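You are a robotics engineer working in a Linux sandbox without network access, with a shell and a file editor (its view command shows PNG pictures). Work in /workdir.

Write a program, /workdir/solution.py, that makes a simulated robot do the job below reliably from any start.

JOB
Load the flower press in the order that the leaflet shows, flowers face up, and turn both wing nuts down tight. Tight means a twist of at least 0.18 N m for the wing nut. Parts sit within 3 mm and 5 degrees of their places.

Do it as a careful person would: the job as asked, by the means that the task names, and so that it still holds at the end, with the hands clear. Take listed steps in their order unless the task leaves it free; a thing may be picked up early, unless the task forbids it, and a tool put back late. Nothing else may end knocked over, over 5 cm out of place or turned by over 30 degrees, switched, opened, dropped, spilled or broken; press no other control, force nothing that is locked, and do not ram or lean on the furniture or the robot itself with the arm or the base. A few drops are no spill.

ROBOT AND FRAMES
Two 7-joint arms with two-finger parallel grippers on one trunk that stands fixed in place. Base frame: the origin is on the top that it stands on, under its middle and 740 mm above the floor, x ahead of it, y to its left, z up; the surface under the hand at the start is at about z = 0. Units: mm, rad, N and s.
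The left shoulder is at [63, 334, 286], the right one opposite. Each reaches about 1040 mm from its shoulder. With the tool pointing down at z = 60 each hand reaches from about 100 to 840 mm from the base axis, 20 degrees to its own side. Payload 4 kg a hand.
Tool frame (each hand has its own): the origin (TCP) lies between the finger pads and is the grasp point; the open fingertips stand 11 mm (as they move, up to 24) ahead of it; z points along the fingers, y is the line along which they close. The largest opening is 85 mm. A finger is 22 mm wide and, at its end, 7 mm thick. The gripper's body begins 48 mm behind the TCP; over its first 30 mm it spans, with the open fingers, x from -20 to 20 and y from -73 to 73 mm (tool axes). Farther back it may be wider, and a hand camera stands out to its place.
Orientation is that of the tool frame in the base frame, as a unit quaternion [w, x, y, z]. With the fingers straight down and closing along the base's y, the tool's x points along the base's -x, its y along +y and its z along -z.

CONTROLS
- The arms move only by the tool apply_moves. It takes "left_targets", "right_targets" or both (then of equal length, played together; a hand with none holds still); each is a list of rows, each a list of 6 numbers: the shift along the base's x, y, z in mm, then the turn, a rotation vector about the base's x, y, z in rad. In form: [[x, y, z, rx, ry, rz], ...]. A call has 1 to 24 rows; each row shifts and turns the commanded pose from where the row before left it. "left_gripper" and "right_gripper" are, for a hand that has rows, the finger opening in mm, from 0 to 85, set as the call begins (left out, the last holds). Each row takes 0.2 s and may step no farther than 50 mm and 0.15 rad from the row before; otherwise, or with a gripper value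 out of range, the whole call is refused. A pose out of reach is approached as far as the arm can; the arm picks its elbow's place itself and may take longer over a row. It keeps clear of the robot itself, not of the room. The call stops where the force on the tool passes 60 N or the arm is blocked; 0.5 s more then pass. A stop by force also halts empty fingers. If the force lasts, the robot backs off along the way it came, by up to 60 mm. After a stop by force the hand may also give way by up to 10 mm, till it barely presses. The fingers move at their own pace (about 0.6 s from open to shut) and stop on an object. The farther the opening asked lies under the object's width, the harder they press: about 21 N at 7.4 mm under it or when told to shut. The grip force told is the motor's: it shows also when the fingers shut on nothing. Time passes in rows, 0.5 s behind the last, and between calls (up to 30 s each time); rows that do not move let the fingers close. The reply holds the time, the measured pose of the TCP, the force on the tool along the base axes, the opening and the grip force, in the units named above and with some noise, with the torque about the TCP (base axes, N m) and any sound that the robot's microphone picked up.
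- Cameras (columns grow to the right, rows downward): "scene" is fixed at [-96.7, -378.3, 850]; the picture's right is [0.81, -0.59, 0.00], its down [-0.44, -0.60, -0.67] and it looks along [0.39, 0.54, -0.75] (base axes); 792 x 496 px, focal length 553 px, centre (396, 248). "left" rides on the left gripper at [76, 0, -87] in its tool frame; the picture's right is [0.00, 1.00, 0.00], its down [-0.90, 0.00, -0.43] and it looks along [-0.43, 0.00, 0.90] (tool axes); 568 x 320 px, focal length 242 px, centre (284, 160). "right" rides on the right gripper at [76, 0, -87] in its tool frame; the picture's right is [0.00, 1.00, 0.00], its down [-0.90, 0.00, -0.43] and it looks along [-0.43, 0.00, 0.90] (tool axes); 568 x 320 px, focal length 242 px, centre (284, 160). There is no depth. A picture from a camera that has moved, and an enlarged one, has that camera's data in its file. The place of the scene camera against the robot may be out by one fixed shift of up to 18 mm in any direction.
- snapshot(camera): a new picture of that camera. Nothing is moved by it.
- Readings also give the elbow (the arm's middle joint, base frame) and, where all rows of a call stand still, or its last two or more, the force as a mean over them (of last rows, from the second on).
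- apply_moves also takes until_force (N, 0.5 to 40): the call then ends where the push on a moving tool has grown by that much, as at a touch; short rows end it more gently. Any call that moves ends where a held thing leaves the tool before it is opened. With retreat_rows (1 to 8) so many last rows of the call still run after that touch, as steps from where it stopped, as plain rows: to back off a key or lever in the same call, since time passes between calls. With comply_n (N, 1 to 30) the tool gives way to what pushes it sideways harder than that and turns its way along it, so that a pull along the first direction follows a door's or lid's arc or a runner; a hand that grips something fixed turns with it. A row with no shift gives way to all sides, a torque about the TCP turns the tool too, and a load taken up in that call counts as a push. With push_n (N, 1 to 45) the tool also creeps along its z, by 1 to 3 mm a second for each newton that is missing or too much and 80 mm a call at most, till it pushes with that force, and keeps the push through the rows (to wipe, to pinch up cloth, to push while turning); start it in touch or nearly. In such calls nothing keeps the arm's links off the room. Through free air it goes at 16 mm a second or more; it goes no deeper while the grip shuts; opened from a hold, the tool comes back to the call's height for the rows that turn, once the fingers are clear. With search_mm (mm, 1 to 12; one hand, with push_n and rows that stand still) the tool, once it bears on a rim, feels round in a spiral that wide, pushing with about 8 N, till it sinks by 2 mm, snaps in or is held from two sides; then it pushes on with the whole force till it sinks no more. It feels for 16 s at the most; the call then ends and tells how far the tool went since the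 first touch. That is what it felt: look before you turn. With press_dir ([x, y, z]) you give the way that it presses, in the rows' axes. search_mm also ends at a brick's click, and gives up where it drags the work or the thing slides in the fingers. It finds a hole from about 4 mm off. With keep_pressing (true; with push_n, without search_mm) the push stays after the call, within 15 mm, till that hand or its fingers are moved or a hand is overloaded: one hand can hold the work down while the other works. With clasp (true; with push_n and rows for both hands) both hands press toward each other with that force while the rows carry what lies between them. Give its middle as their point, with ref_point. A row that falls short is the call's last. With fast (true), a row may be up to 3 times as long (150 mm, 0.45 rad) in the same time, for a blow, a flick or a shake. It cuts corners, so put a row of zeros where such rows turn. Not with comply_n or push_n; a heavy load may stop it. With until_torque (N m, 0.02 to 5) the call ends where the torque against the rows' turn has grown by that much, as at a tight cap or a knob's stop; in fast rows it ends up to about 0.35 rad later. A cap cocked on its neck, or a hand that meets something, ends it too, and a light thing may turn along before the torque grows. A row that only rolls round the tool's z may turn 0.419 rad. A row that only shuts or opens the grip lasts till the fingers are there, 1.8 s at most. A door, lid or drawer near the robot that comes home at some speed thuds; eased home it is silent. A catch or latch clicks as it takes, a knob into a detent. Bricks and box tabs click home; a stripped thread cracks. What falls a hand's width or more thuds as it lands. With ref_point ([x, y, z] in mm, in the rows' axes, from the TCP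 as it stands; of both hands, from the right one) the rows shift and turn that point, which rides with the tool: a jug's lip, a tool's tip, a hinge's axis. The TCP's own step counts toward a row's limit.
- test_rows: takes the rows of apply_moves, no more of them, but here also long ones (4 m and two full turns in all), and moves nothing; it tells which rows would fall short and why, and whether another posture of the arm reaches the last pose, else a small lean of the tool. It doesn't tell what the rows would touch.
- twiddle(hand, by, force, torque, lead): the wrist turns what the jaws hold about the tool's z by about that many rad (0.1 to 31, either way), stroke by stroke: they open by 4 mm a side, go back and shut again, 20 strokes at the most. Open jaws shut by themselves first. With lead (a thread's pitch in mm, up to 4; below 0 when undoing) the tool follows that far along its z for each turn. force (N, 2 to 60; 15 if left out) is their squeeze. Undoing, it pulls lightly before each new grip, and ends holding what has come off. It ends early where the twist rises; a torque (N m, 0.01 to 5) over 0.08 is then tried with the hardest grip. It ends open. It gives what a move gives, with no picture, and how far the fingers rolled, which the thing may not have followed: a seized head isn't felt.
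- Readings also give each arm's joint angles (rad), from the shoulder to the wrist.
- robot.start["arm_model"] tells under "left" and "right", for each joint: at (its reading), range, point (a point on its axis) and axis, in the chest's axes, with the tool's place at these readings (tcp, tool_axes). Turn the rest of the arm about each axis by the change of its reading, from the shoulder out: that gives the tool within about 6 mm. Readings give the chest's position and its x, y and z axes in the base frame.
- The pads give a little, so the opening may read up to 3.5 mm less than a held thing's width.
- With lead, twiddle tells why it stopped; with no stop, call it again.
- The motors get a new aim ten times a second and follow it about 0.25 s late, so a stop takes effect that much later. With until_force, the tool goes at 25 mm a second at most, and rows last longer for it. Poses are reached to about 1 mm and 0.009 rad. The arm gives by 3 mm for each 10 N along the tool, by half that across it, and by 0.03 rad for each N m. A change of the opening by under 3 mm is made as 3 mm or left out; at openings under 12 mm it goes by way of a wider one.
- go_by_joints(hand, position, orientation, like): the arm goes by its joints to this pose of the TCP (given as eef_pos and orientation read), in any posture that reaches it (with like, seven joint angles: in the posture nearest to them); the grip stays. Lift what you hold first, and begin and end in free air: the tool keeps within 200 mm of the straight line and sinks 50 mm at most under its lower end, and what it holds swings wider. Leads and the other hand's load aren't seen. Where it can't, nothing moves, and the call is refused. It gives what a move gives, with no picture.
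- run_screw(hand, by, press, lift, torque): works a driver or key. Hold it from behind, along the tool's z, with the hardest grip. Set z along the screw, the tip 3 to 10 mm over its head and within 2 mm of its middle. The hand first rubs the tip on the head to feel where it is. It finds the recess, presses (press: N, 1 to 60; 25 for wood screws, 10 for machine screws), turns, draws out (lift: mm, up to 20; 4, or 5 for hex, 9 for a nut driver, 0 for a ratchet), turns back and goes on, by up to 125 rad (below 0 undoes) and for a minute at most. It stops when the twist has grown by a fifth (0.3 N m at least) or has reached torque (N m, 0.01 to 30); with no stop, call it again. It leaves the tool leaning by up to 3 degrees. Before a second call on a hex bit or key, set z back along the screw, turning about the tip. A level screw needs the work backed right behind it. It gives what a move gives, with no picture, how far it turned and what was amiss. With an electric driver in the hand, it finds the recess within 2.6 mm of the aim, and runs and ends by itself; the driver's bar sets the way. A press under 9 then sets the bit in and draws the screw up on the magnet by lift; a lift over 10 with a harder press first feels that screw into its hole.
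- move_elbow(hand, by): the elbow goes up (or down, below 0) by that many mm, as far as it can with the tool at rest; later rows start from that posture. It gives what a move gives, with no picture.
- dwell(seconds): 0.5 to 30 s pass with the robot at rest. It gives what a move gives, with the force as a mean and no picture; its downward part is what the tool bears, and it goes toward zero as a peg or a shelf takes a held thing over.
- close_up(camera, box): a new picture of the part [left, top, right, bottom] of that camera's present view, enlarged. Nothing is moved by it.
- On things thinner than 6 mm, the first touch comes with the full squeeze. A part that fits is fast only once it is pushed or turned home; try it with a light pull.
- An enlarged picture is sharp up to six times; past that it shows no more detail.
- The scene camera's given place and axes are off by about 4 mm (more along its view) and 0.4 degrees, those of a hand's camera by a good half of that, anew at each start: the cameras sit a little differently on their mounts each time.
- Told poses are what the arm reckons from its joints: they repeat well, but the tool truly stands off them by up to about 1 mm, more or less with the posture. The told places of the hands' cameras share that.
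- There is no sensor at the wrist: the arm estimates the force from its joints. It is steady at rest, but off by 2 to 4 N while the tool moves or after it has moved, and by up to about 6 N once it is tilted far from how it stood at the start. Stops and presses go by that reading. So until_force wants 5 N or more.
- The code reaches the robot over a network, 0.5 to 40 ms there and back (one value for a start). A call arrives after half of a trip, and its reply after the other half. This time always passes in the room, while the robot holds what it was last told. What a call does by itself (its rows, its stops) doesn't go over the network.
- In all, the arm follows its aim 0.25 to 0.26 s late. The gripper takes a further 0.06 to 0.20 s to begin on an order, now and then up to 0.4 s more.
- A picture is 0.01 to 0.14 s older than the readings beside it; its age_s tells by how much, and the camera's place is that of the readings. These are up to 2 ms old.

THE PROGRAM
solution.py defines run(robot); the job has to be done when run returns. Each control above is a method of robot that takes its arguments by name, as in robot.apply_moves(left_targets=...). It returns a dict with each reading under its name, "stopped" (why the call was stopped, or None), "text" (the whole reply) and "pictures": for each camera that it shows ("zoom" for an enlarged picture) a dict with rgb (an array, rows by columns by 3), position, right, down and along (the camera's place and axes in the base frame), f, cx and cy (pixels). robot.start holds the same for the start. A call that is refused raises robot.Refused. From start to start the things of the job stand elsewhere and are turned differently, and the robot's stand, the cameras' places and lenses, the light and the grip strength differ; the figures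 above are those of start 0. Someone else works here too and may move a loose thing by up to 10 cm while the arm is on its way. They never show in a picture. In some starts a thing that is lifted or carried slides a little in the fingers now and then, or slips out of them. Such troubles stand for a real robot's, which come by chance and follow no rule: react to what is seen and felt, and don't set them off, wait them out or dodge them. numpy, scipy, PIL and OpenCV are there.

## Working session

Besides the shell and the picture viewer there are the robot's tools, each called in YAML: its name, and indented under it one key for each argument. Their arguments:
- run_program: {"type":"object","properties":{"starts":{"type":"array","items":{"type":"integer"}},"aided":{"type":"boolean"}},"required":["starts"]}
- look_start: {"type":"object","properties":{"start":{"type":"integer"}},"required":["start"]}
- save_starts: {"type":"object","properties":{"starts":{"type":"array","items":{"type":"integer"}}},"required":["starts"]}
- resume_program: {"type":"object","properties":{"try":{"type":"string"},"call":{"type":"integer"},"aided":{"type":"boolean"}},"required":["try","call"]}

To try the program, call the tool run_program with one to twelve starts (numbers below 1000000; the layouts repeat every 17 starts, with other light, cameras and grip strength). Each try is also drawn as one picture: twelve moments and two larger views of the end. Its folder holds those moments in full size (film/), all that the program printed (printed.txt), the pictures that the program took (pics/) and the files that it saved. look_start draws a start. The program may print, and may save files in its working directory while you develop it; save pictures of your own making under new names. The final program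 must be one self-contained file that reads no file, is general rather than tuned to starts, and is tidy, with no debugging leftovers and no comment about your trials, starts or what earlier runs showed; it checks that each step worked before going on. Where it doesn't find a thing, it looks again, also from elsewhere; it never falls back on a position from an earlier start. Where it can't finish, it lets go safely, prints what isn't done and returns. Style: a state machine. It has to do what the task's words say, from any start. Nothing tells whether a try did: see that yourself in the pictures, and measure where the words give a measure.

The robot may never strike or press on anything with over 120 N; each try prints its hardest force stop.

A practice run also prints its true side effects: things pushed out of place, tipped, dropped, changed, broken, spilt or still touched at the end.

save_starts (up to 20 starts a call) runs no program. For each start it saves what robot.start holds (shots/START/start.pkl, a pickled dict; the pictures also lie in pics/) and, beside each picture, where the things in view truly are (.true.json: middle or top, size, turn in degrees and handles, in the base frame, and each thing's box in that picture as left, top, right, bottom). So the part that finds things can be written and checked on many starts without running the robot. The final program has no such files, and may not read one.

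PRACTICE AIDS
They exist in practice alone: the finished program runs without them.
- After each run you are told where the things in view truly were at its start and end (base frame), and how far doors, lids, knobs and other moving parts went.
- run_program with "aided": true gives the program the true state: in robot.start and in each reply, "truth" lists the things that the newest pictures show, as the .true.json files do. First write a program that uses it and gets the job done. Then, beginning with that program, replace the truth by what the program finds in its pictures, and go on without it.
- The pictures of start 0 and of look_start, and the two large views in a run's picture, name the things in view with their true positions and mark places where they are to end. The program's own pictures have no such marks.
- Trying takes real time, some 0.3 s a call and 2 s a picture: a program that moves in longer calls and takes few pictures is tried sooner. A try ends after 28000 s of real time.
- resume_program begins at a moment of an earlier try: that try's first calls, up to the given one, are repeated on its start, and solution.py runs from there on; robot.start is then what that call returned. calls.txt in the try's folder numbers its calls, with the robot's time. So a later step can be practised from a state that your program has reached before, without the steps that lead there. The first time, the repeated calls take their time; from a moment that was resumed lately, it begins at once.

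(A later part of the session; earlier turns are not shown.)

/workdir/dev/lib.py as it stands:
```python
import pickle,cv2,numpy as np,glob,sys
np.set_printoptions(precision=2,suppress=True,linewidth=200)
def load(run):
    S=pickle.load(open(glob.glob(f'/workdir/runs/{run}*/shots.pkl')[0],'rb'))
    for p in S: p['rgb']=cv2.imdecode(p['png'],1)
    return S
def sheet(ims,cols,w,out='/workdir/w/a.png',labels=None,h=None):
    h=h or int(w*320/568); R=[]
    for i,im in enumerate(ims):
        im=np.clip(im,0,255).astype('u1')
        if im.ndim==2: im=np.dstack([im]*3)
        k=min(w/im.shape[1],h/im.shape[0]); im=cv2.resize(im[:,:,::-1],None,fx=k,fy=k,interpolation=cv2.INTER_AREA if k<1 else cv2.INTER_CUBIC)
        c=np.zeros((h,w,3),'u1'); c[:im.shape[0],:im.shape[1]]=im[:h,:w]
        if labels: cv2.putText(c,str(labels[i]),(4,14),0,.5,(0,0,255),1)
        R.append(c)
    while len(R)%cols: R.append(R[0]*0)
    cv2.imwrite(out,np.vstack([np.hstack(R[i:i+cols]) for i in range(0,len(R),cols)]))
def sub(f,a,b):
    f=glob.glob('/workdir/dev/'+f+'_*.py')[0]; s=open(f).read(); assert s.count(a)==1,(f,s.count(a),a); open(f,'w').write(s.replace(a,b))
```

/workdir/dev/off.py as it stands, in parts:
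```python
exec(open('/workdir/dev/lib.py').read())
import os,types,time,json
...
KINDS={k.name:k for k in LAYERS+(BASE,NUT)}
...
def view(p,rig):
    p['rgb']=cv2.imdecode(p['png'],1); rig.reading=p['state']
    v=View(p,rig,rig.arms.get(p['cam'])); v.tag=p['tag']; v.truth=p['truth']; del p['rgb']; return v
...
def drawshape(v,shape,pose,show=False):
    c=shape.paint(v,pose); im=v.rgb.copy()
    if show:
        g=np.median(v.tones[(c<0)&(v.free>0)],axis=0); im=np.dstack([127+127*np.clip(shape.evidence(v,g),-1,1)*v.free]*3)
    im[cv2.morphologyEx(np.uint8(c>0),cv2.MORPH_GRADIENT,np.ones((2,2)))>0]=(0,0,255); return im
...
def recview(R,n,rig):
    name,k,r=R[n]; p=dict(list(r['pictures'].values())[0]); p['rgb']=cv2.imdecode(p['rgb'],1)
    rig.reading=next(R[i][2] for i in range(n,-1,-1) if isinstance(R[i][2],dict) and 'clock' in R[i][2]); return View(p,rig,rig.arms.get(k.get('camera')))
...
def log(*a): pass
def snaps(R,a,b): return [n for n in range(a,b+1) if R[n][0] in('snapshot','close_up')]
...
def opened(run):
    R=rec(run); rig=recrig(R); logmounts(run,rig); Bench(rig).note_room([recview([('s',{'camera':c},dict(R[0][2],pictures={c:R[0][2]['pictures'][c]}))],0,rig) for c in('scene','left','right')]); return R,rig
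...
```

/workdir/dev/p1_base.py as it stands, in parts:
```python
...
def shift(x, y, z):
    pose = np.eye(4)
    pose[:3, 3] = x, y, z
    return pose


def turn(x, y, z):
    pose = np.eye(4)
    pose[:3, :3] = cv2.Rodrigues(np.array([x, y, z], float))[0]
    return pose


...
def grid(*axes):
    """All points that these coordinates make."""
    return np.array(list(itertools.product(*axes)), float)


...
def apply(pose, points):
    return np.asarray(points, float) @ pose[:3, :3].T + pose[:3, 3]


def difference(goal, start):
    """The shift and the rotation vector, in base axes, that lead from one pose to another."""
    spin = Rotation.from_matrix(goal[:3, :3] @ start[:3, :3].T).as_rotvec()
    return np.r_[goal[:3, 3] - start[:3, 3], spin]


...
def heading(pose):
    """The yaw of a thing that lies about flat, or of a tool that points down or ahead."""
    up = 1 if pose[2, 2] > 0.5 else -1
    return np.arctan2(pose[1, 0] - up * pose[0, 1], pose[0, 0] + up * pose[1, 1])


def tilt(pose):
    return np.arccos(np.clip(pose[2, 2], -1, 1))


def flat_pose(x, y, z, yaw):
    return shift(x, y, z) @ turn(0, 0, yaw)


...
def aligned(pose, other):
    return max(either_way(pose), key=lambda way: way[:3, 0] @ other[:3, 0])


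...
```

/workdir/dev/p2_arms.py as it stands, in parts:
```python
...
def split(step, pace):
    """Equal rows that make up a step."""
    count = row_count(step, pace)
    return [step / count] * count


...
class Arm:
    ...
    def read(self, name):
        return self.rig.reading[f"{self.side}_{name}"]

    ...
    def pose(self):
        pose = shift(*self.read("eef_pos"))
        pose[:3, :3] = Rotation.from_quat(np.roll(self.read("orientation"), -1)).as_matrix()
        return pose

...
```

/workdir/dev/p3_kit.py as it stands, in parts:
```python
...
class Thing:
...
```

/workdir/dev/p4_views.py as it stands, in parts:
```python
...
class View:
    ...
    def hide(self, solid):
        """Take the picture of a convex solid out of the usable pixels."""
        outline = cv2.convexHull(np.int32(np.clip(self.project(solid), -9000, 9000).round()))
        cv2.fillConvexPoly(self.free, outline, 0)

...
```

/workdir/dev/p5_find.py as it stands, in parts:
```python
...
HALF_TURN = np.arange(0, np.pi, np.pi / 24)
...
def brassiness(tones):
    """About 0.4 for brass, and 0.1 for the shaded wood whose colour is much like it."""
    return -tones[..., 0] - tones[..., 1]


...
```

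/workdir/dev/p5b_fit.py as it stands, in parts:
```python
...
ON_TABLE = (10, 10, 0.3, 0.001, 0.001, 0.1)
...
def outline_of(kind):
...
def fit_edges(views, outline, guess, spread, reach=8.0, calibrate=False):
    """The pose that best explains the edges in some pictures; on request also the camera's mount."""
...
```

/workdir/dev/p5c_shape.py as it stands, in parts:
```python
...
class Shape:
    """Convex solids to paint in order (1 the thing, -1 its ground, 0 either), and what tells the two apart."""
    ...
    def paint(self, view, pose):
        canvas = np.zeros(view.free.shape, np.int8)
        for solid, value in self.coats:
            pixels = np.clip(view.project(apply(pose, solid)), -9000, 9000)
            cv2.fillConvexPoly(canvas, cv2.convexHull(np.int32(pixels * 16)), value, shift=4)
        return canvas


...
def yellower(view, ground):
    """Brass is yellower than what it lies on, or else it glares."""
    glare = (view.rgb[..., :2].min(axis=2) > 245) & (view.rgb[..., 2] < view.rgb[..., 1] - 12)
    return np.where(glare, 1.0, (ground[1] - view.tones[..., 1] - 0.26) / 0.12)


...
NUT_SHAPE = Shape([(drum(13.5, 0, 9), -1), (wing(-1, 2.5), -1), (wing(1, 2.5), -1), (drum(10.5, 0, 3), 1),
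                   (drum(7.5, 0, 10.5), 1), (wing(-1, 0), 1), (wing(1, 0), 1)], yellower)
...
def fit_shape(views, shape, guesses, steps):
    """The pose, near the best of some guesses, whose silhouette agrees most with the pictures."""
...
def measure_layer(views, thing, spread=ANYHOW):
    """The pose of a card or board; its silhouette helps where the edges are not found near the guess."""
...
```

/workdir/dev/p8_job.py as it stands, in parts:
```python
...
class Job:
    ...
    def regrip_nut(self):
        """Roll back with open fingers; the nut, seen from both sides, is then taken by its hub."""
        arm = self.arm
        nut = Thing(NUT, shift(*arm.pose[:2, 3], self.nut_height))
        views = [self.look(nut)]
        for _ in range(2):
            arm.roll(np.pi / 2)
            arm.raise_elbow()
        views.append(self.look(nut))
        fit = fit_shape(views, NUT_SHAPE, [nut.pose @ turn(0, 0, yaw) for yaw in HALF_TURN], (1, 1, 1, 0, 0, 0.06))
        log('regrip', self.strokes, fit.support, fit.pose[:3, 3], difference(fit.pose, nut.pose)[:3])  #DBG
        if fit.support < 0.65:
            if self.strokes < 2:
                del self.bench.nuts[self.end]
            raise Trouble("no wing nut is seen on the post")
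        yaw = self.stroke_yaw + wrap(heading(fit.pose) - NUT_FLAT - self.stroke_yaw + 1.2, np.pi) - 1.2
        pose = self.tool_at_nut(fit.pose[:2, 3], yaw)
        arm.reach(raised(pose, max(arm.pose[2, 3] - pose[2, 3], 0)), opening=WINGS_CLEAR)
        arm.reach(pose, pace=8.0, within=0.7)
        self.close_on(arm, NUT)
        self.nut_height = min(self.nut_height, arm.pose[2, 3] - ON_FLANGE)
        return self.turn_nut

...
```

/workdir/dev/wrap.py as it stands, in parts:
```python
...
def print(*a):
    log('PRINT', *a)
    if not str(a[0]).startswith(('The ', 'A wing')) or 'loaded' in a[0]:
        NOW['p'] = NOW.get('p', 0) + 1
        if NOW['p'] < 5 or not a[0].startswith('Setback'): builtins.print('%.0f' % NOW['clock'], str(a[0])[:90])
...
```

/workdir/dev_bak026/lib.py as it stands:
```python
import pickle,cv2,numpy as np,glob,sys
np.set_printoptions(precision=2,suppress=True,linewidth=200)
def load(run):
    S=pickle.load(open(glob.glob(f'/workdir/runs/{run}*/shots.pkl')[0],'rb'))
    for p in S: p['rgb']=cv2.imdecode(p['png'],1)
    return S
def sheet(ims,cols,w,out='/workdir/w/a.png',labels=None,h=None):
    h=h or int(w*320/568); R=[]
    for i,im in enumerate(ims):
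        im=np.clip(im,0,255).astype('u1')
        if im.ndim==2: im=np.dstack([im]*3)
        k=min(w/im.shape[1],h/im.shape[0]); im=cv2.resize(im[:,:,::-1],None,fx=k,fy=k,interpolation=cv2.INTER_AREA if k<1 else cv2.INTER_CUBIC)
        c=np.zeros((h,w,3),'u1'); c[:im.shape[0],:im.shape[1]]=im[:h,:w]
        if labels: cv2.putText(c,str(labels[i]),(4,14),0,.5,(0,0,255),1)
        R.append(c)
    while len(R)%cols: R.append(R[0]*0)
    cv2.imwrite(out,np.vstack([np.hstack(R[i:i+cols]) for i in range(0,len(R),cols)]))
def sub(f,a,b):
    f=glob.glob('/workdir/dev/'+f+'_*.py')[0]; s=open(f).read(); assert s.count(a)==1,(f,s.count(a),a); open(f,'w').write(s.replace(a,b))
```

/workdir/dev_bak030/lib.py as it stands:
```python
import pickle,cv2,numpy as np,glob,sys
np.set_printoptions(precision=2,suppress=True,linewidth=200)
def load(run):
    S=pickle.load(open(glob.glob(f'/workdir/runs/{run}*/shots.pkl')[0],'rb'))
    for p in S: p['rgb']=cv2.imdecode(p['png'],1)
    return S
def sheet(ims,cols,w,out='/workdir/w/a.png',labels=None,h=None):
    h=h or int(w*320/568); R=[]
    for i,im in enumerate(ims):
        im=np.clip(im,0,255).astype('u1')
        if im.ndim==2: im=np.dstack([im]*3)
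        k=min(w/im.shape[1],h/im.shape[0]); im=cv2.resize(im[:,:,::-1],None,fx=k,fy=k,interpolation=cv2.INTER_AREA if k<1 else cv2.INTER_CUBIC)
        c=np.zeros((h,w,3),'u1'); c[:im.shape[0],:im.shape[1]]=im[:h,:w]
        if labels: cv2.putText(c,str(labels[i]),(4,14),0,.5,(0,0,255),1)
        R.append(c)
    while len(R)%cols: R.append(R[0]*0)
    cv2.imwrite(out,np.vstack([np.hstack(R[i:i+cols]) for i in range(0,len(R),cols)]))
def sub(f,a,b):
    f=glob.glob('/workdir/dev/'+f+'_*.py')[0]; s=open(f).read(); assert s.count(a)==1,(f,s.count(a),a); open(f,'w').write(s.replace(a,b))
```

```bash
cd /workdir; grep -n "regrip\|STATE\|stroke\|Setback\|post\|nut down\|searched\|press " runs/030_start151/log.txt | cut -c1-260 | awk -F: '$1>0' | sed -n '/stroke plan/,$p' | sed -n 60,150p
```

```text
270: 626  722 press 0.93 0.00 [120.68  55.07   0.41] 136.95 False False
271: 626  722 stroke 10 [0.37 0.16 0.2  0.32 0.28 0.74 0.46 0.5  0.22 0.19 0.37 0.19] turned -0.01 F [-1.0, -1.7, 28.7] 14.80 [180.   -1.   74.7] base 0.35 h 49.90
272: 630  726 STATE regrip_nut
273: 634  731 regrip 11 0.77 [179.31  -0.97  49.03] [-1.39 -0.27 -0.37]
276: 642  738 STATE turn_nut
277: 644  740 press 0.90 0.00 [121.17  53.76   0.41] 136.45 False False
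278: 671  765 press 0.93 0.00 [120.36  54.18   0.41] 136.73 False False
279: 671  765 stroke 11 [0.54 0.41 0.31 0.44 0.22 0.34 0.4  0.35 0.3  0.45 0.21 0.25 0.55 0.19 0.37 0.45 0.23 0.32 0.42 0.22 0.26 0.26 0.26 0.26 0.42 0.44] turned -0.00 F [0.4, -0.4, 30.0] 14.80 [179.6  -2.5  73.9] base 0.35 h 49.40
280: 675  769 STATE regrip_nut
281: 679  773 regrip 12 0.77 [178.72  -2.8   48.03] [-0.38 -0.5  -0.87]
284: 687  781 STATE turn_nut
285: 689  782 press 0.90 0.00 [121.02  53.05   0.41] 136.37 False False
286: 691  783 press 0.90 0.00 [121.19  53.24   0.41] 136.16 False False
287: 693  784 press 0.90 0.00 [121.36  53.42   0.41] 136.09 False False
288: 695  786 press 0.88 0.00 [121.63  53.16   0.41] 136.09 False False
289: 697  787 press 0.84 0.00 [121.99  52.99   0.41] 135.80 76.29 False
290: 699  788 press 0.81 0.00 [121.72  53.42   0.41] 135.80 False False
291: 699  788 stroke 12 [0.59 0.51 0.59 0.85 1.05] turned 0.01 F [-2.0, -4.2, 28.6] 15.10 [179.   -2.7  73.9] base 0.36 h 48.90
292: 703  792 STATE count_nut
294: 704  793 STATE choose
296: 704  793 STATE examine
299: 713  801 STATE pick
307: 725  816 STATE bring_nut
308: 725  816 stroke plan 0.10 2.36 1
309: 727  818 press 0.92 0.00 [122.25  53.61   0.41] 135.01 False False
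310: 731  820 post 0.96 [ 65.64 110.61  59.15] [ 0.    0.44 -0.23]
313: 736  824 STATE set_nut
314: 737  825 nut down [ 66.05 109.98  55.3 ] [-1.8, 0.5, 1.0]
315: 737  825 STATE turn_nut
316: 739  826 press 0.93 0.00 [122.42  52.37   0.41] 134.44 False False
317: 747  837 stroke 0 [0.29 0.36 0.29 0.35 0.44 0.31 0.45 0.36] turned 0.00 F [0.5, -1.3, 10.1] 14.80 [ 65.5 110.3  80.9] base 0.35 h 55.40
318: 751  841 STATE regrip_nut
319: 755  845 regrip 1 0.67 [ 65.9  110.33  54.9 ] [0.1  0.23 0.  ]
322: 760  851 STATE turn_nut
323: 762  852 press 0.92 0.00 [122.51  52.46   0.41] 134.44 False False
324: 770  863 stroke 1 [0.29 0.29 0.28 0.19 0.5  0.03 0.31 0.37] turned 0.00 F [-2.4, -4.7, 30.0] 14.80 [ 65.9 110.8  79.9] base 0.31 h 54.90
325: 774  867 STATE regrip_nut
326: 778  871 regrip 2 0.67 [ 66.18 109.95  53.59] [ 0.58 -1.05 -0.81]
329: 786  879 STATE turn_nut
330: 788  880 press 0.93 0.00 [122.42  52.55   0.41] 134.44 False False
331: 796  891 stroke 2 [0.54 0.26 0.27 0.18 0.28 0.18 0.09 0.25] turned 0.00 F [-0.1, -2.7, 29.6] 14.80 [ 65.8 110.6  79.4] base 0.29 h 54.40
332: 800  895 STATE regrip_nut
333: 804  899 regrip 3 0.66 [ 65.41 110.24  53.59] [-0.19 -0.46 -0.31]
336: 810  907 STATE turn_nut
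337: 812  908 press 0.91 0.00 [121.99  52.82   0.41] 134.23 False False
338: 820  919 stroke 3 [0.39 0.36 0.27 0.41 0.15 0.33 0.19 0.47] turned 0.00 F [0.4, -4.7, 28.7] 14.80 [ 65.6 110.6  78.8] base 0.29 h 53.90
339: 824  922 STATE regrip_nut
340: 828  927 regrip 4 0.64 [ 65.38 110.22  52.78] [ 0.28  0.02 -0.62]
341: 828  927 PRINT Setback: no wing nut is seen on the post
342: 828  927 STATE recover
343: 828  927 STATE survey
346: 837  937 STATE choose
347: 837  937 STATE return_to_nut
348: 841  944 press 0.91 0.00 [122.27  54.14   0.41] 134.58 False False
349: 842  946 STATE regrip_nut
350: 848  953 regrip 4 0.80 [ 64.76 110.32  53.03] [-0.24 -0.58 -0.37]
353: 854  960 STATE turn_nut
354: 856  962 press 0.91 0.00 [122.44  53.61   0.41] 135.01 False False
355: 864  973 stroke 4 [0.34 0.34 0.2  0.42 0.37 0.34 0.14 0.09] turned 0.00 F [-2.9, -5.0, 31.9] 14.80 [ 64.7 111.2  78.1] base 0.30 h 53.40
356: 868  976 STATE regrip_nut
357: 872  981 regrip 5 0.64 [ 64.82 109.9   51.96] [-0.18 -0.6  -0.94]
358: 872  981 PRINT Setback: no wing nut is seen on the post
359: 872  981 STATE recover
360: 872  981 STATE survey
363: 881  992 STATE choose
364: 881  992 STATE return_to_nut
365: 885  999 press 0.91 0.00 [121.56  53.43   0.41] 134.51 False False
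366: 886 1000 STATE regrip_nut
367: 893 1008 regrip 5 0.78 [ 64.34 110.18  52.65] [-1.16  0.48 -0.25]
370: 898 1014 STATE turn_nut
371: 900 1015 press 0.91 0.00 [122.52  52.8    0.41] 135.08 False False
372: 908 1026 stroke 5 [0.22 0.33 0.28 0.27 0.22 0.31 0.18 0.26] turned 0.00 F [-0.8, -4.9, 30.6] 14.80 [ 64.7 110.4  77.6] base 0.29 h 52.90
373: 912 1030 STATE regrip_nut
374: 916 1035 regrip 6 0.64 [ 64.78 110.26  51.21] [-0.22 -0.04 -1.19]
375: 916 1035 PRINT Setback: no wing nut is seen on the post
376: 916 1035 STATE recover
377: 916 1035 STATE survey
380: 925 1045 STATE choose
381: 925 1045 STATE return_to_nut
382: 929 1052 press 0.91 0.00 [120.75  54.39   0.41] 134.51 False False
383: 930 1054 STATE regrip_nut
384: 936 1061 regrip 6 0.79 [ 64.43 110.61  51.78] [-0.57 -1.39 -0.62]
387: 944 1070 STATE turn_nut
388: 946 1071 press 0.91 0.00 [121.63  53.5    0.41] 135.16 False False
389: 954 1082 stroke 6 [0.38 0.15 0.37 0.09 0.29 0.41 0.22 0.46] turned 0.00 F [-0.1, -3.5, 28.0] 14.80 [ 64.1 110.4  77. ] base 0.29 h 52.40
390: 958 1086 STATE regrip_nut
391: 962 1090 regrip 7 0.71 [ 63.86 109.88  51.21] [-0.54 -0.32 -0.69]
394: 969 1097 STATE turn_nut
395: 971 1098 press 0.91 0.00 [120.92  53.15   0.41] 134.87 False False
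396: 979 1109 stroke 7 [0.27 0.31 0.18 0.14 0.36 0.17 0.4  0.26] turned 0.00 F [-3.4, -1.8, 28.6] 14.80 [ 63.5 110.9  76.3] base 0.29 h 51.90
397: 983 1113 STATE regrip_nut
```

```bash
cd /workdir; cat > w/t1.py <<'E'
exec(open('/workdir/dev/off.py').read())
R,rig=opened('030_start151')
ims=[];L=[]
for n in snaps(R,820,828)+snaps(R,842,848)+snaps(R,671,679):
    v=recview(R,n,rig); ims.append(v.rgb); L.append(n)
sheet(ims,3,500,labels=L,h=360)
E
python3 w/t1.py; grep -h " regrip " runs/0{27,30}_start*/log.txt | awk '{print $5}' | sort -n | uniq -c | head -20
```

```text
      1 0.60
      2 0.61
      1 0.63
      3 0.64
      2 0.66
      2 0.67
      1 0.71
      1 0.73
      1 0.75
      9 0.76
      8 0.77
     20 0.78
     26 0.79
     39 0.80
     69 0.81
     79 0.82
     72 0.83
     80 0.84
     64 0.85
     53 0.86
```

View /workdir/w/a.png

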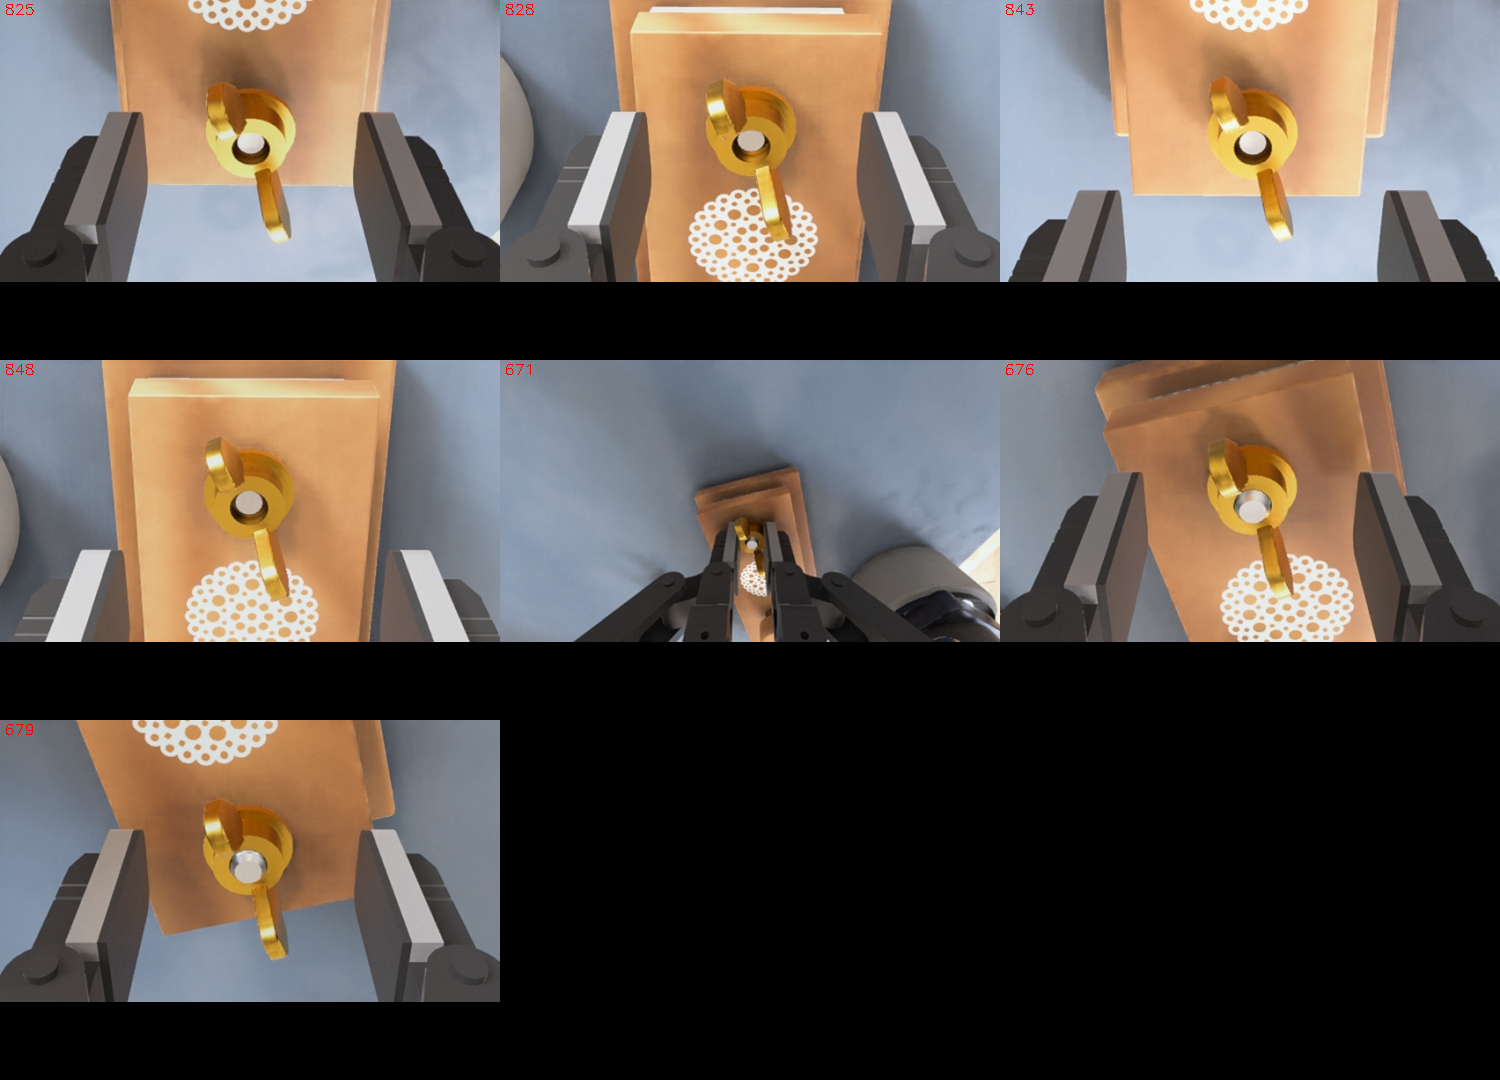

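```bash
cd /workdir; grep -H " regrip " runs/0{27,30}_start*/log.txt | awk '$5<0.76' | cut -c1-150; cat > w/t1.py <<'E'
exec(open('/workdir/dev/off.py').read())
R,rig=opened('030_start151')
ims=[];L=[]
views=[recview(R,n,rig) for n in (825,828)]
arm=views[0].arm
nut=shift(65.2,110.2,53.4)
fit = fit_shape(views, NUT_SHAPE, [nut @ turn(0, 0, yaw) for yaw in HALF_TURN], (1, 1, 1, 0, 0, 0.06))
print(fit.support,fit.pose[:3,3])
for v in views:
    g=v.tones[(NUT_SHAPE.paint(v,nut)<0)&(v.free>0)]; print(np.percentile(g,[10,25,50,75,90],axis=0))
    ims+=[drawshape(v,NUT_SHAPE,fit.pose),drawshape(v,NUT_SHAPE,fit.pose,True), np.dstack([np.clip(brassiness(v.tones)*400,0,255)]*3)]
sheet(ims,3,500,h=290)
E
python3 w/t1.py
```

```text
runs/030_start151/log.txt:1011 1144 regrip 9 0.63 [ 63.81 109.65  49.21] [ 0.41 -0.65 -1.69]
runs/030_start151/log.txt:1031 1171 regrip 9 0.73 [ 63.52 109.86  49.65] [-0.58 -0.44 -1.25]
runs/030_start151/log.txt:1057 1199 regrip 10 0.61 [ 64.09 109.56  48.71] [-0.21 -1.34 -1.69]
runs/030_start151/log.txt:1077 1224 regrip 10 0.75 [ 63.52 109.54  49.71] [-1.48  0.34 -0.69]
runs/030_start151/log.txt:1100 1251 regrip 11 0.61 [ 63.96 108.61  47.85] [ 0.66 -0.69 -1.75]
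runs/030_start151/log.txt:1164 1320 regrip 12 0.60 [ 62.14 108.06  47.8 ] [-0.76 -1.84 -1.  ]
runs/030_start154/log.txt: 837  912 regrip 0 0.92 [327.81 151.77  55.9 ] [-0.79  0.27  0.5 ]
0.6343300346741438 [ 65.36 110.27  52.9 ]
[[ 0.02 -1.01 -0.58]
 [ 0.21 -0.43 -0.3 ]
 [ 0.32 -0.36 -0.07]
 [ 0.36 -0.3   0.05]
 [ 0.42 -0.02  0.12]]
[[ 0.21 -0.8  -0.19]
 [ 0.38 -0.53 -0.16]
 [ 0.42 -0.51 -0.08]
 [ 0.44 -0.5   0.07]
 [ 0.45 -0.43  0.31]]
```

View /workdir/w/a.png

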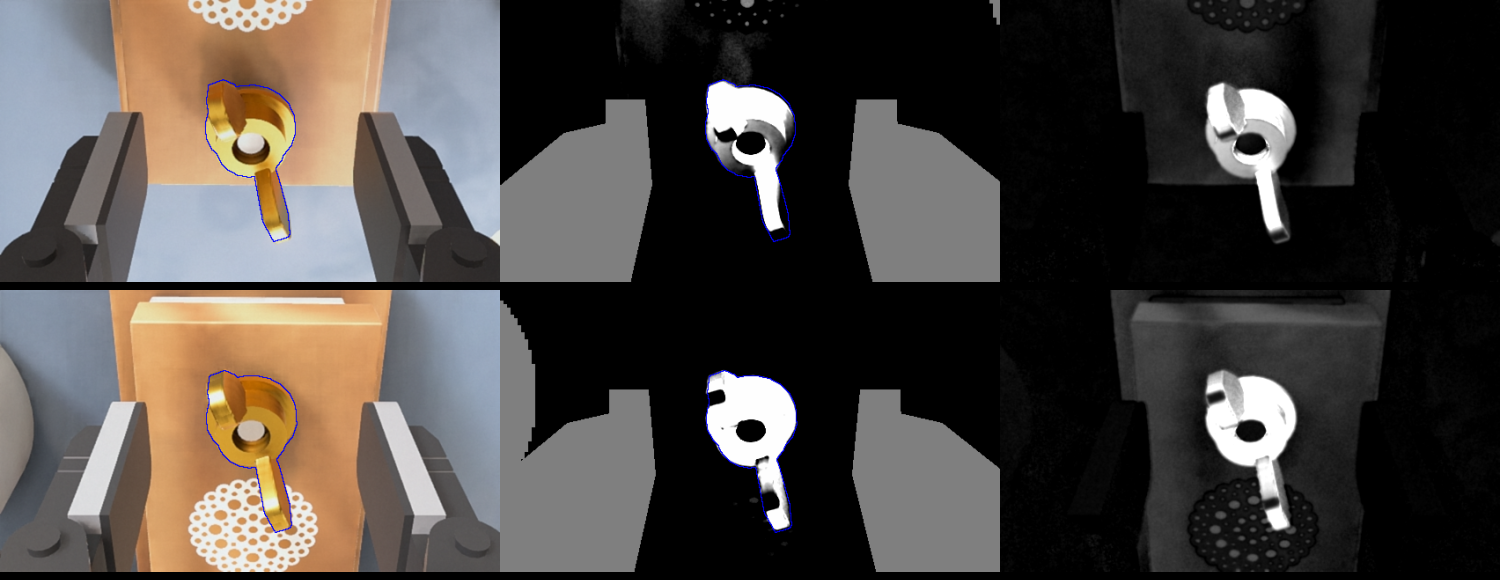

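```bash
cd /workdir; nproc; cat > w/t2.py <<'E'
exec(open('/workdir/dev/off.py').read())
import re, multiprocessing as mp
def y2(view, ground):
    glare = (view.rgb[..., :2].min(axis=2) > 245) & (view.rgb[..., 2] < view.rgb[..., 1] - 12)
    return np.where(glare, 1.0, np.maximum((ground[1] - view.tones[..., 1] - 0.26) / 0.12, (brassiness(view.tones) - brassiness(ground) - 0.22) / 0.1))
S2=Shape(NUT_SHAPE.coats,y2)
def arr(s): return np.array(s.split(),float)
def job(run):
    cv2.setNumThreads(1)
    R,rig=opened(run); out=[]
    L=[l for l in open(f'runs/{run}/log.txt') if ' regrip ' in l and 'STATE' not in l]
    for l in L[1::5]:
        n=int(l.split()[0]); a=re.findall(r'\[([^\]]*)\]',l); nut=shift(*(arr(a[0])-arr(a[1])))
        views=[recview(R,k,rig) for k in snaps(R,n-14,n)[-2:]]
        F=[fit_shape(views, S, [nut @ turn(0, 0, yaw) for yaw in HALF_TURN], (1, 1, 1, 0, 0, 0.06)) for S in (NUT_SHAPE,S2)]
        d=difference(aligned(F[1].pose,F[0].pose),F[0].pose)
        out.append(('regrip',F[0].support,F[1].support,*d[:3],d[5]))
    L=[l for l in open(f'runs/{run}/log.txt') if ' measure wing nut ' in l]
    for l in L:
        n=int(l.split()[0]); a=re.findall(r'\[([^\]]*)\]',l)
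        if abs(arr(a[0])[2])>1: continue
        nut=flat_pose(*arr(a[0]),np.radians(arr(a[1])[0]))
        views=[recview(R,k,rig) for k in snaps(R,n-14,n)[-2:]]
        F=[fit_shape(views, S, [nut], (1, 1, 0, 0, 0, 0.06)) for S in (NUT_SHAPE,S2)]
        d=difference(aligned(F[1].pose,F[0].pose),F[0].pose)
        out.append(('table',F[0].support,F[1].support,*d[:3],d[5]))
    L=[l for l in open(f'runs/{run}/log.txt') if ' post ' in l and 'STATE' not in l and 'PRINT' not in l]
    for l in L:
        n=int(l.split()[0]); a=re.findall(r'\[([^\]]*)\]',l); nut=shift(*arr(a[0])[:2],55)
        views=[recview(R,k,rig) for k in snaps(R,n-14,n)[-2:]]
        for v in views: v.hide(apply(v.tool,grid((-25,25),(-16,16),(0,30))))
        F=[fit_shape(views, S, [nut @ turn(0, 0, yaw) for yaw in HALF_TURN], (1, 1, 1, 0, 0, 0.06)) for S in (NUT_SHAPE,S2)]
        out.append(('bare',F[0].support,F[1].support,0,0,0,0))
    return run,out
runs=[os.path.basename(r) for r in sorted(glob.glob('runs/027_start*')+glob.glob('runs/030_start*'))]
with mp.Pool(os.cpu_count()) as P:
    for run,out in P.imap(job,runs):
        s=run
        for t in ('regrip','table','bare'):
            A=np.array([o[1:] for o in out if o[0]==t])
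            if len(A): s+=f' | {t} {A[:,:2].min(0) if t!="bare" else A[:,:2].max(0)} '+(str(np.abs(A[:,2:]).max(0)) if t!='bare' else '')
        print(s,flush=True)
E
time python3 w/t2.py
```

```text
2
027_start139 | regrip [0.8  0.83] [0.09 0.05 0.19 0.  ] | table [0.83 0.83] [0. 0. 0. 0.] | bare [0.5 0.5] 
027_start140 | regrip [0.79 0.82] [0.19 0.2  0.25 0.01] | table [0.9  0.91] [0. 0. 0. 0.] | bare [0.5 0.5] 
027_start141 | regrip [0.81 0.83] [0.05 0.14 0.19 0.  ] | table [0.86 0.87] [0. 0. 0. 0.] | bare [0.5 0.5] 
027_start142 | regrip [0.78 0.8 ] [0.14 0.1  0.12 0.01] | table [0.88 0.88] [0. 0. 0. 0.] | bare [0.5 0.5] 
027_start143 | regrip [0.78 0.81] [0.05 0.05 0.12 0.01] | table [0.9 0.9] [0. 0. 0. 0.] | bare [0.5 0.5] 
027_start144
027_start145 | regrip [0.8  0.84] [0.09 0.14 0.37 0.01] | table [0.88 0.88] [0. 0. 0. 0.] | bare [0.5 0.5] 
027_start146 | regrip [0.78 0.8 ] [0.15 0.43 0.19 0.03] | table [0.89 0.89] [0. 0. 0. 0.] | bare [0.5 0.5] 
027_start147 | regrip [0.76 0.79] [0.08 0.06 0.25 0.01] | table [0.9 0.9] [0. 0. 0. 0.] | bare [0.5 0.5] 
027_start148 | regrip [0.81 0.84] [0.05 0.05 0.19 0.  ] | table [0.84 0.84] [0. 0. 0. 0.] | bare [0.5 0.5] 
027_start149 | regrip [0.78 0.81] [0.13 0.06 0.19 0.01] | table [0.87 0.87] [0. 0. 0. 0.] | bare [0.5 0.5] 
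027_start150 | regrip [0.79 0.82] [0.1  0.1  0.25 0.01] | table [0.86 0.86] [0. 0. 0. 0.] | bare [0.5 0.5] 
030_start151 | regrip [0.71 0.81] [0.1  0.08 0.25 0.01] | table [0.87 0.87] [0. 0. 0. 0.] | bare [0.5 0.5] 
030_start152 | regrip [0.78 0.82] [0.15 0.11 0.25 0.01] | table [0.87 0.87] [0. 0. 0. 0.] | bare [0.5 0.5] 
030_start153 | regrip [0.76 0.78] [0.15 0.11 0.31 0.  ] | table [0.87 0.87] [0. 0. 0. 0.] | bare [0.5 0.5] 
030_start154 | regrip [0.8  0.83] [0.05 0.09 0.19 0.  ] | table [0.89 0.89] [0. 0. 0. 0.] | bare [0.5 0.5] 
030_start155 | regrip [0.76 0.8 ] [0.09 0.05 0.31 0.02] | table [0.88 0.88] [0. 0. 0. 0.] | bare [0.5 0.5] 
030_start156 | regrip [0.8  0.83] [0.09 0.1  0.31 0.  ] | table [0.82 0.82] [0. 0. 0. 0.] | bare [0.5 0.5] 
030_start157 | regrip [0.82 0.84] [0.04 0.08 0.31 0.01] | table [0.89 0.89] [0. 0. 0. 0.] | bare [0.5 0.5] 
030_start158 | regrip [0.78 0.8 ] [0.06 0.14 0.37 0.01] | table [0.88 0.88] [0. 0. 0. 0.] | bare [0.5 0.5] 
030_start159 | regrip [0.76 0.79] [0.13 0.19 0.31 0.01] | table [0.89 0.89] [0. 0. 0. 0.] | bare [0.5 0.5] 
030_start160 | regrip [0.76 0.79] [0.09 0.09 0.12 0.01] | table [0.87 0.87] [0. 0. 0. 0.] | bare [0.5 0.5] 
030_start161 | regrip [0.78 0.82] [0.21 0.15 0.31 0.01] | table [0.88 0.88] [0. 0. 0. 0.] | bare [0.5 0.5] 
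030_start162 | regrip [0.82 0.84] [0.08 0.06 0.25 0.  ] | table [0.89 0.89] [0. 0. 0. 0.] | bare [0.5 0.5] 
real	0m56.306s
user	1m44.673s
sys	0m1.679s
```

```bash
cd /workdir; cat > w/e1.py <<'E'
exec(open('/workdir/dev/lib.py').read())
sub('p5c','''    return np.where(glare, 1.0, (ground[1] - view.tones[..., 1] - 0.26) / 0.12)''','''    brassier = (brassiness(view.tones) - brassiness(ground) - 0.22) / 0.1
    return np.where(glare, 1.0, np.maximum((ground[1] - view.tones[..., 1] - 0.26) / 0.12, brassier))''')
sub('p8','''        if fit.support < 0.65:
            if self.strokes < 2:''','''        if fit.support < 0.62:
            if self.strokes < 2:''')
E
python3 w/e1.py
cat > w/t3.py <<'E'
exec(open('/workdir/dev/off.py').read())
import re, multiprocessing as mp
def arr(s): return np.array(s.split(),float)
def cases(run):
    R,rig=opened(run); prev=[]; state=None; guess=None
    for l in open(f'runs/{run}/log.txt'):
        w=l.split()
        if len(w)>3 and w[2]=='STATE': state=w[3]
        if len(w)>3 and w[2]=='measure' and 'wing' not in l:
            n=int(w[0]); kind=KINDS[w[3]+' '+w[4]]; a=re.findall(r'\[([^\]]*)\]',l)
            ns=snaps(R,max(n-25,1),n)
            ns=ns[-2:] if state=='examine' else prev+ns[-1:]
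            if state=='examine': prev=ns
            yield n,state,kind,arr(a[0]),arr(a[1]),float(w[5]),[recview(R,k,rig) for k in ns]
def job(run):
    cv2.setNumThreads(1); out=[]
    for n,state,kind,p,a,sup,views in cases(run):
        g=flat_pose(p[0],p[1],10 if state=='examine' else p[2],np.radians(a[0]))
        if a[1]>4: continue
        f=measure_layer(views,Thing(kind,g))
        fl=[fit_edges(views,outline_of(kind),flat_pose(*f.pose[:2,3],z,heading(f.pose)),ON_TABLE,3.0).support for z in (0,4,8,12,16)]
        out.append((run,n,state,kind.name,p[2],f.pose[2,3],np.degrees(tilt(f.pose)),f.support,fl))
    return out
if __name__=='__main__':
    runs=[os.path.basename(r) for r in sorted(glob.glob('runs/027_start*')+glob.glob('runs/030_start*'))]
    with mp.Pool(2) as P: O=sum(P.map(job,runs),[])
    pickle.dump(O,open('w/t3.pkl','wb'))
    for k in KINDS:
        for st in('examine','pick'):
            A=np.array([o[5]-(0 if k=='top board' else 12) for o in O if o[3]==k and o[2]==st and abs(o[5]-(0 if k=='top board' else 12))<7])
            if len(A): print(k,st,len(A),np.percentile(A,[0,10,50,90,100]))
    for o in O:
        if min(abs(o[5]),abs(o[5]-12))>2 or o[4] not in(0,12): print(o[:5],'%.1f %.1f %.2f'%o[5:8],np.array(o[8]))
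E
time python3 w/t3.py
```

```text
vent card examine 50 [-0.45  0.33  0.9   1.47  5.66]
vent card pick 49 [0.43 0.65 1.02 1.41 5.48]
violet blotter examine 38 [-0.68  0.27  1.14  2.4   3.48]
violet blotter pick 34 [-0.06  0.58  1.29  1.83  3.82]
felt pad examine 36 [-0.93  0.32  0.98  1.55  2.14]
felt pad pick 33 [0.17 0.32 0.9  1.6  1.87]
daisy blotter examine 27 [0.18 0.32 0.92 1.48 1.84]
daisy blotter pick 26 [0.45 0.53 1.01 1.31 1.62]
top board examine 1 [0.61 0.61 0.61 0.61 0.61]
top board pick 1 [0.81 0.81 0.81 0.81 0.81]
('027_start140', 300, 'examine', 'daisy blotter', np.float64(28.36)) 28.6 1.2 0.87 [0.28 0.32 0.35 0.24 0.22]
('027_start140', 303, 'pick', 'daisy blotter', np.float64(28.7)) 28.7 1.2 0.93 [0.26 0.27 0.3  0.2  0.21]
('027_start144', 378, 'examine', 'vent card', np.float64(16.7)) 16.7 0.3 0.79 [0.34 0.41 0.49 0.67 0.77]
('027_start144', 385, 'pick', 'vent card', np.float64(17.49)) 17.5 0.6 0.69 [0.38 0.36 0.28 0.58 0.73]
('027_start146', 96, 'examine', 'violet blotter', np.float64(12.0)) 14.2 2.7 0.92 [0.55 0.47 0.63 0.92 0.92]
('027_start149', 100, 'examine', 'violet blotter', np.float64(12.0)) 14.4 1.5 0.96 [0.35 0.42 0.47 0.92 0.94]
('030_start151', 142, 'examine', 'violet blotter', np.float64(12.0)) 14.5 0.1 0.93 [0.37 0.48 0.58 0.9  0.94]
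('030_start151', 145, 'pick', 'violet blotter', np.float64(12.0)) 14.2 0.1 0.91 [0.38 0.34 0.51 0.86 0.94]
('030_start156', 114, 'examine', 'violet blotter', np.float64(12.0)) 14.7 2.8 0.92 [0.32 0.39 0.51 0.87 0.57]
('030_start156', 117, 'pick', 'violet blotter', np.float64(15.78)) 15.8 1.6 0.89 [0.29 0.39 0.5  0.67 0.79]
('030_start156', 196, 'examine', 'violet blotter', np.float64(12.0)) 14.8 1.0 0.75 [0.4  0.45 0.49 0.73 0.8 ]
('030_start156', 246, 'examine', 'violet blotter', np.float64(15.5)) 15.5 2.1 0.80 [0.44 0.28 0.51 0.61 0.8 ]
('030_start156', 603, 'examine', 'felt pad', np.float64(12.0)) 14.1 1.2 0.93 [0.52 0.54 0.55 0.9  0.91]
('030_start157', 102, 'examine', 'vent card', np.float64(17.68)) 17.7 0.5 0.91 [0.54 0.54 0.6  0.6  0.94]
('030_start162', 413, 'examine', 'top board', np.float64(8.06)) 8.1 3.9 0.96 [0.56 0.6  0.62 0.68 0.6 ]
real	1m33.010s
user	2m33.904s
sys	0m1.374s
```

```bash
cd /workdir; sed -n '/ 114 /,$p' runs/030_start156/log.txt | grep -v "STATE\|survey\|leaflet\| hold \| press \|regrip\|stroke\|flange\|closed" | cut -c1-170 | head -120
```

```text
 114  144 measure violet blotter 0.92 0.24 [219.18 375.75  12.  ] [95.07  0.  ] True
 114  144 grip right violet blotter 0 0 0.20 68
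 117  146 measure violet blotter 0.88 0.11 [220.9  375.    15.78] [94.88  1.44] True
 119  149 down -0.26 0.58
 120  150 PRINT Setback: the fingers did not close on the violet blotter as they should
 130  162 choose violet blotter [244.71 379.2   10.  ] True 2.63 right violet blotter 0 0 0.20 63
 139  177 measure violet blotter 0.91 0.20 [248.57 379.75  12.  ] [97.21  0.  ] True
 139  177 grip right violet blotter 0 0 0.20 63
 142  180 measure violet blotter 0.91 0.13 [248.75 379.5   12.  ] [97.22  0.  ] True
 145  183 STOP apply_moves stopped in row 5 (right hand): the force on the tool changed by as much as was asked; the commanded pose now lies on the row's line, as far alo
 147  185 spread 6.10
 148  187 STOP apply_moves stopped in row 2 (right hand): the force on the tool changed by as much as was asked; the commanded pose now lies on the row's line, as far alo
 148  187 down 5.90 6.07
 149  188 PRINT Setback: the fingers did not close on the violet blotter as they should
 159  200 choose violet blotter [252.62 382.54  10.  ] True 3.85 right violet blotter -12 0 0.35 59
 168  213 measure violet blotter 0.91 0.18 [255.43 382.04  12.  ] [97.13  0.  ] True
 168  213 grip right violet blotter -24 0 0.20 68
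 171  216 measure violet blotter 0.73 0.15 [255.95 382.08  12.  ] [97.16  0.  ] True
 173  219 STOP apply_moves stopped in row 5 (right hand): the force on the tool changed by as much as was asked; the commanded pose now lies on the row's line, as far alo
 175  221 spread 4.50
 176  222 STOP apply_moves stopped in row 1 (right hand): the force on the tool changed by as much as was asked; the commanded pose now lies on the row's line, as far alo
 176  222 down 4.50 4.68
 177  223 PRINT Setback: the fingers did not close on the violet blotter as they should
 187  235 choose violet blotter [273.65 386.8   10.  ] True 5.27 right violet blotter 0 0 0.35 68
 196  249 measure violet blotter 0.76 0.18 [275.1  386.79  12.  ] [101.04   0.  ] True
 196  249 grip right violet blotter -12 0 0.65 63
 200  253 measure violet blotter 0.68 0.17 [274.78 387.4   12.  ] [101.4   0. ] True
 202  256 STOP apply_moves stopped in row 5 (right hand): the force on the tool changed by as much as was asked; the commanded pose now lies on the row's line, as far alo
 204  258 spread 6.60
 205  259 STOP apply_moves stopped in row 2 (right hand): the force on the tool changed by as much as was asked; the commanded pose now lies on the row's line, as far alo
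 205  259 down 6.30 6.36
 205  259 PRINT Setback: a finger meets something beside the violet blotter
 214  270 choose violet blotter [273.98 386.8   10.  ] True 6.27 right violet blotter 0 0 0.35 68
 223  284 measure violet blotter 0.80 0.20 [275.31 386.78  12.  ] [101.2   0. ] True
 223  284 grip right violet blotter -12 0 0.65 63
 228  291 PRINT Setback: the right hand falls short by 17 mm
 237  302 choose violet blotter [274.18 386.8   10.  ] True 7.27 right violet blotter 0 0 0.35 68
 246  315 measure violet blotter 0.80 0.16 [274.47 387.32  15.5 ] [101.19   1.88] True
 246  315 grip right violet blotter 0 0 0.20 68
 249  318 measure violet blotter 0.61 0.18 [275.39 386.67  12.  ] [101.15   0.  ] True
 255  324 spread 4.20
 256  325 STOP apply_moves stopped in row 1 (right hand): the force on the tool changed by as much as was asked; the commanded pose now lies on the row's line, as far alo
 256  325 down 4.70 4.94
 257  327 PRINT Setback: the fingers did not close on the violet blotter as they should
 267  338 choose violet blotter [298.25 393.57  10.  ] True 7.49 left violet blotter 0 0 0 68
 274  346 measure violet blotter 0.96 0.12 [300.74 393.2   12.  ] [101.92   0.  ] True
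 274  346 grip left violet blotter 0 0 0 59
 277  348 measure violet blotter 0.83 0.07 [300.76 393.21  12.  ] [102.04   0.  ] True
 280  351 STOP apply_moves stopped in row 5 (left hand): the force on the tool changed by as much as was asked; the commanded pose now lies on the row's line, as far alon
 282  353 spread 7.17
 283  354 STOP apply_moves stopped in row 2 (left hand): the force on the tool changed by as much as was asked; the commanded pose now lies on the row's line, as far alon
 283  354 down 7.37 7.43
 283  354 PRINT Setback: a finger meets something beside the violet blotter
 289  358 choose violet blotter [298.7  392.77  10.  ] True 8.66 left violet blotter 12 0 0 68
 297  367 measure violet blotter 0.98 0.13 [298.34 393.03  12.  ] [102.28   0.  ] True
 297  367 grip left violet blotter 12 0 0 63
 300  370 measure violet blotter 0.92 0.08 [298.55 392.76  12.  ] [102.27   0.  ] True
 303  373 STOP apply_moves stopped in row 5 (left hand): the force on the tool changed by as much as was asked; the commanded pose now lies on the row's line, as far alon
 305  375 spread 6.57
 306  376 STOP apply_moves stopped in row 2 (left hand): the force on the tool changed by as much as was asked; the commanded pose now lies on the row's line, as far alon
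 306  376 down 6.47 6.49
 306  376 PRINT Setback: a finger meets something beside the violet blotter
 312  380 choose violet blotter [295.83 392.57  10.  ] True 9.73 right violet blotter 12 0 0.35 68
 321  394 measure violet blotter 0.94 0.21 [298.73 392.49  12.  ] [102.43   0.  ] True
 321  394 grip right violet blotter -24 0 0.50 59
 329  408 STOP apply_moves stopped in row 5 (left hand): the force on the tool changed by as much as was asked; the commanded pose now lies on the row's line, as far alon
 330  413 drag [39.06  8.61 -0.  ] [37.37  7.61 -0.42] [-6.7, -2.3, 13.7]
 344  430 measure violet blotter 0.80 0.27 [317.09 395.94  12.  ] [101.84   0.  ] True
 344  430 grip right violet blotter -24 0 0.65 63
 348  434 measure violet blotter 0.78 0.24 [317.05 395.67  12.  ] [101.88   0.  ] True
 350  436 STOP apply_moves stopped in row 5 (right hand): the force on the tool changed by as much as was asked; the commanded pose now lies on the row's line, as far alo
 352  438 spread 6.60
 353  440 STOP apply_moves stopped in row 2 (right hand): the force on the tool changed by as much as was asked; the commanded pose now lies on the row's line, as far alo
 353  440 down 6.30 6.38
 353  440 PRINT Setback: a finger meets something beside the violet blotter
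 364  452 choose violet blotter [317.   395.75  10.  ] True 7.89 left violet blotter 24 0 0 68
 371  462 measure violet blotter 0.94 0.09 [316.38 396.86  12.  ] [101.65   0.  ] True
 371  462 grip left violet blotter 0 0 0 59
 374  465 measure violet blotter 0.85 0.09 [316.75 396.84  12.  ] [101.71   0.  ] True
 376  467 STOP apply_moves stopped in row 5 (left hand): the force on the tool changed by as much as was asked; the commanded pose now lies on the row's line, as far alon
 378  469 spread 7.27
 379  470 STOP apply_moves stopped in row 2 (left hand): the force on the tool changed by as much as was asked; the commanded pose now lies on the row's line, as far alon
 379  470 down 7.37 7.44
 379  470 PRINT Setback: a finger meets something beside the violet blotter
 385  474 choose violet blotter [317.18 395.75  10.  ] True 8.93 left violet blotter 24 0 0 68
 392  483 measure violet blotter 0.94 0.11 [315.7  396.83  12.  ] [101.58   0.  ] True
 392  483 grip left violet blotter -12 3.14 0 59
 395  488 STOP apply_moves stopped in row 5 (left hand): the force on the tool changed by as much as was asked; the commanded pose now lies on the row's line, as far alon
 396  492 drag [-39.19  -8.03   0.  ] [-28.2   -8.63  -0.32] [-0.4, -9.7, 17.4]
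 406  504 measure violet blotter 0.90 0.13 [303.18 395.86  12.  ] [100.89   0.  ] True
 406  504 grip left violet blotter -24 3.14 0.20 63
 409  506 measure violet blotter 0.90 0.06 [303.77 395.98  12.  ] [100.7   0. ] True
 411  509 down 0.20 0.75
 427  526 in (0, 0) 0.42 [-0.38  0.1  49.36 -0.45  0.26 -0.17] [-0.8, -0.5, 0.6]
 429  528 seat -0.63 -4.00 [-1.4, 0.2, 0.3]
 432  530 inspect 0.98 True [-0.51 -0.11  2.39 -0.    0.    0.  ]
 432  530 PRINT The violet blotter is in the press.
 432  530 choose felt pad [429.68 400.75  10.  ] True 1.23 left felt pad 0 3.14 0 68
 439  539 measure felt pad 0.95 0.09 [427.57 398.91  12.  ] [101.81   0.  ] True
 439  539 grip left felt pad 0 3.14 0 59
 442  542 measure felt pad 0.91 0.08 [427.64 398.92  12.  ] [101.78   0.  ] True
 444  544 STOP apply_moves stopped in row 5 (left hand): the force on the tool changed by as much as was asked; the commanded pose now lies on the row's line, as far alon
 446  547 spread 7.67
 447  548 STOP apply_moves stopped in row 2 (left hand): the force on the tool changed by as much as was asked; the commanded pose now lies on the row's line, as far alon
 447  548 down 7.67 7.74
 447  548 PRINT Setback: a finger meets something beside the felt pad
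 455  557 choose felt pad [428.58 399.14  10.  ] True 2.46 left felt pad 12 0 0 68
 463  567 measure felt pad 0.95 0.11 [426.8 398.7  12. ] [101.8   0. ] True
 463  567 grip left felt pad 12 0 0 59
 466  570 measure felt pad 0.85 0.07 [426.98 398.62  12.  ] [101.71   0.  ] True
 470  574 STOP apply_moves stopped in row 5 (left hand): the force on the tool changed by as much as was asked; the commanded pose now lies on the row's line, as far alon
 472  576 spread 7.67
 473  577 STOP apply_moves stopped in row 2 (left hand): the force on the tool changed by as much as was asked; the commanded pose now lies on the row's line, as far alon
 473  577 down 7.47 7.55
 473  577 PRINT Setback: a finger meets something beside the felt pad
 479  582 choose felt pad [428.71 399.79  10.  ] True 3.62 left felt pad 0 0 0 68
 486  591 measure felt pad 0.95 0.10 [427.3  398.78  14.42] [101.89   5.76] True
 486  591 grip left felt pad 0 0 0 68
 490  601 drag [38.94  8.22 -0.  ] [36.1   7.39 -3.12] [-6.3, -0.9, 15.7]
 497  606 measure felt pad 0.93 0.09 [461.74 405.15  12.  ] [97.77  0.  ] True
```

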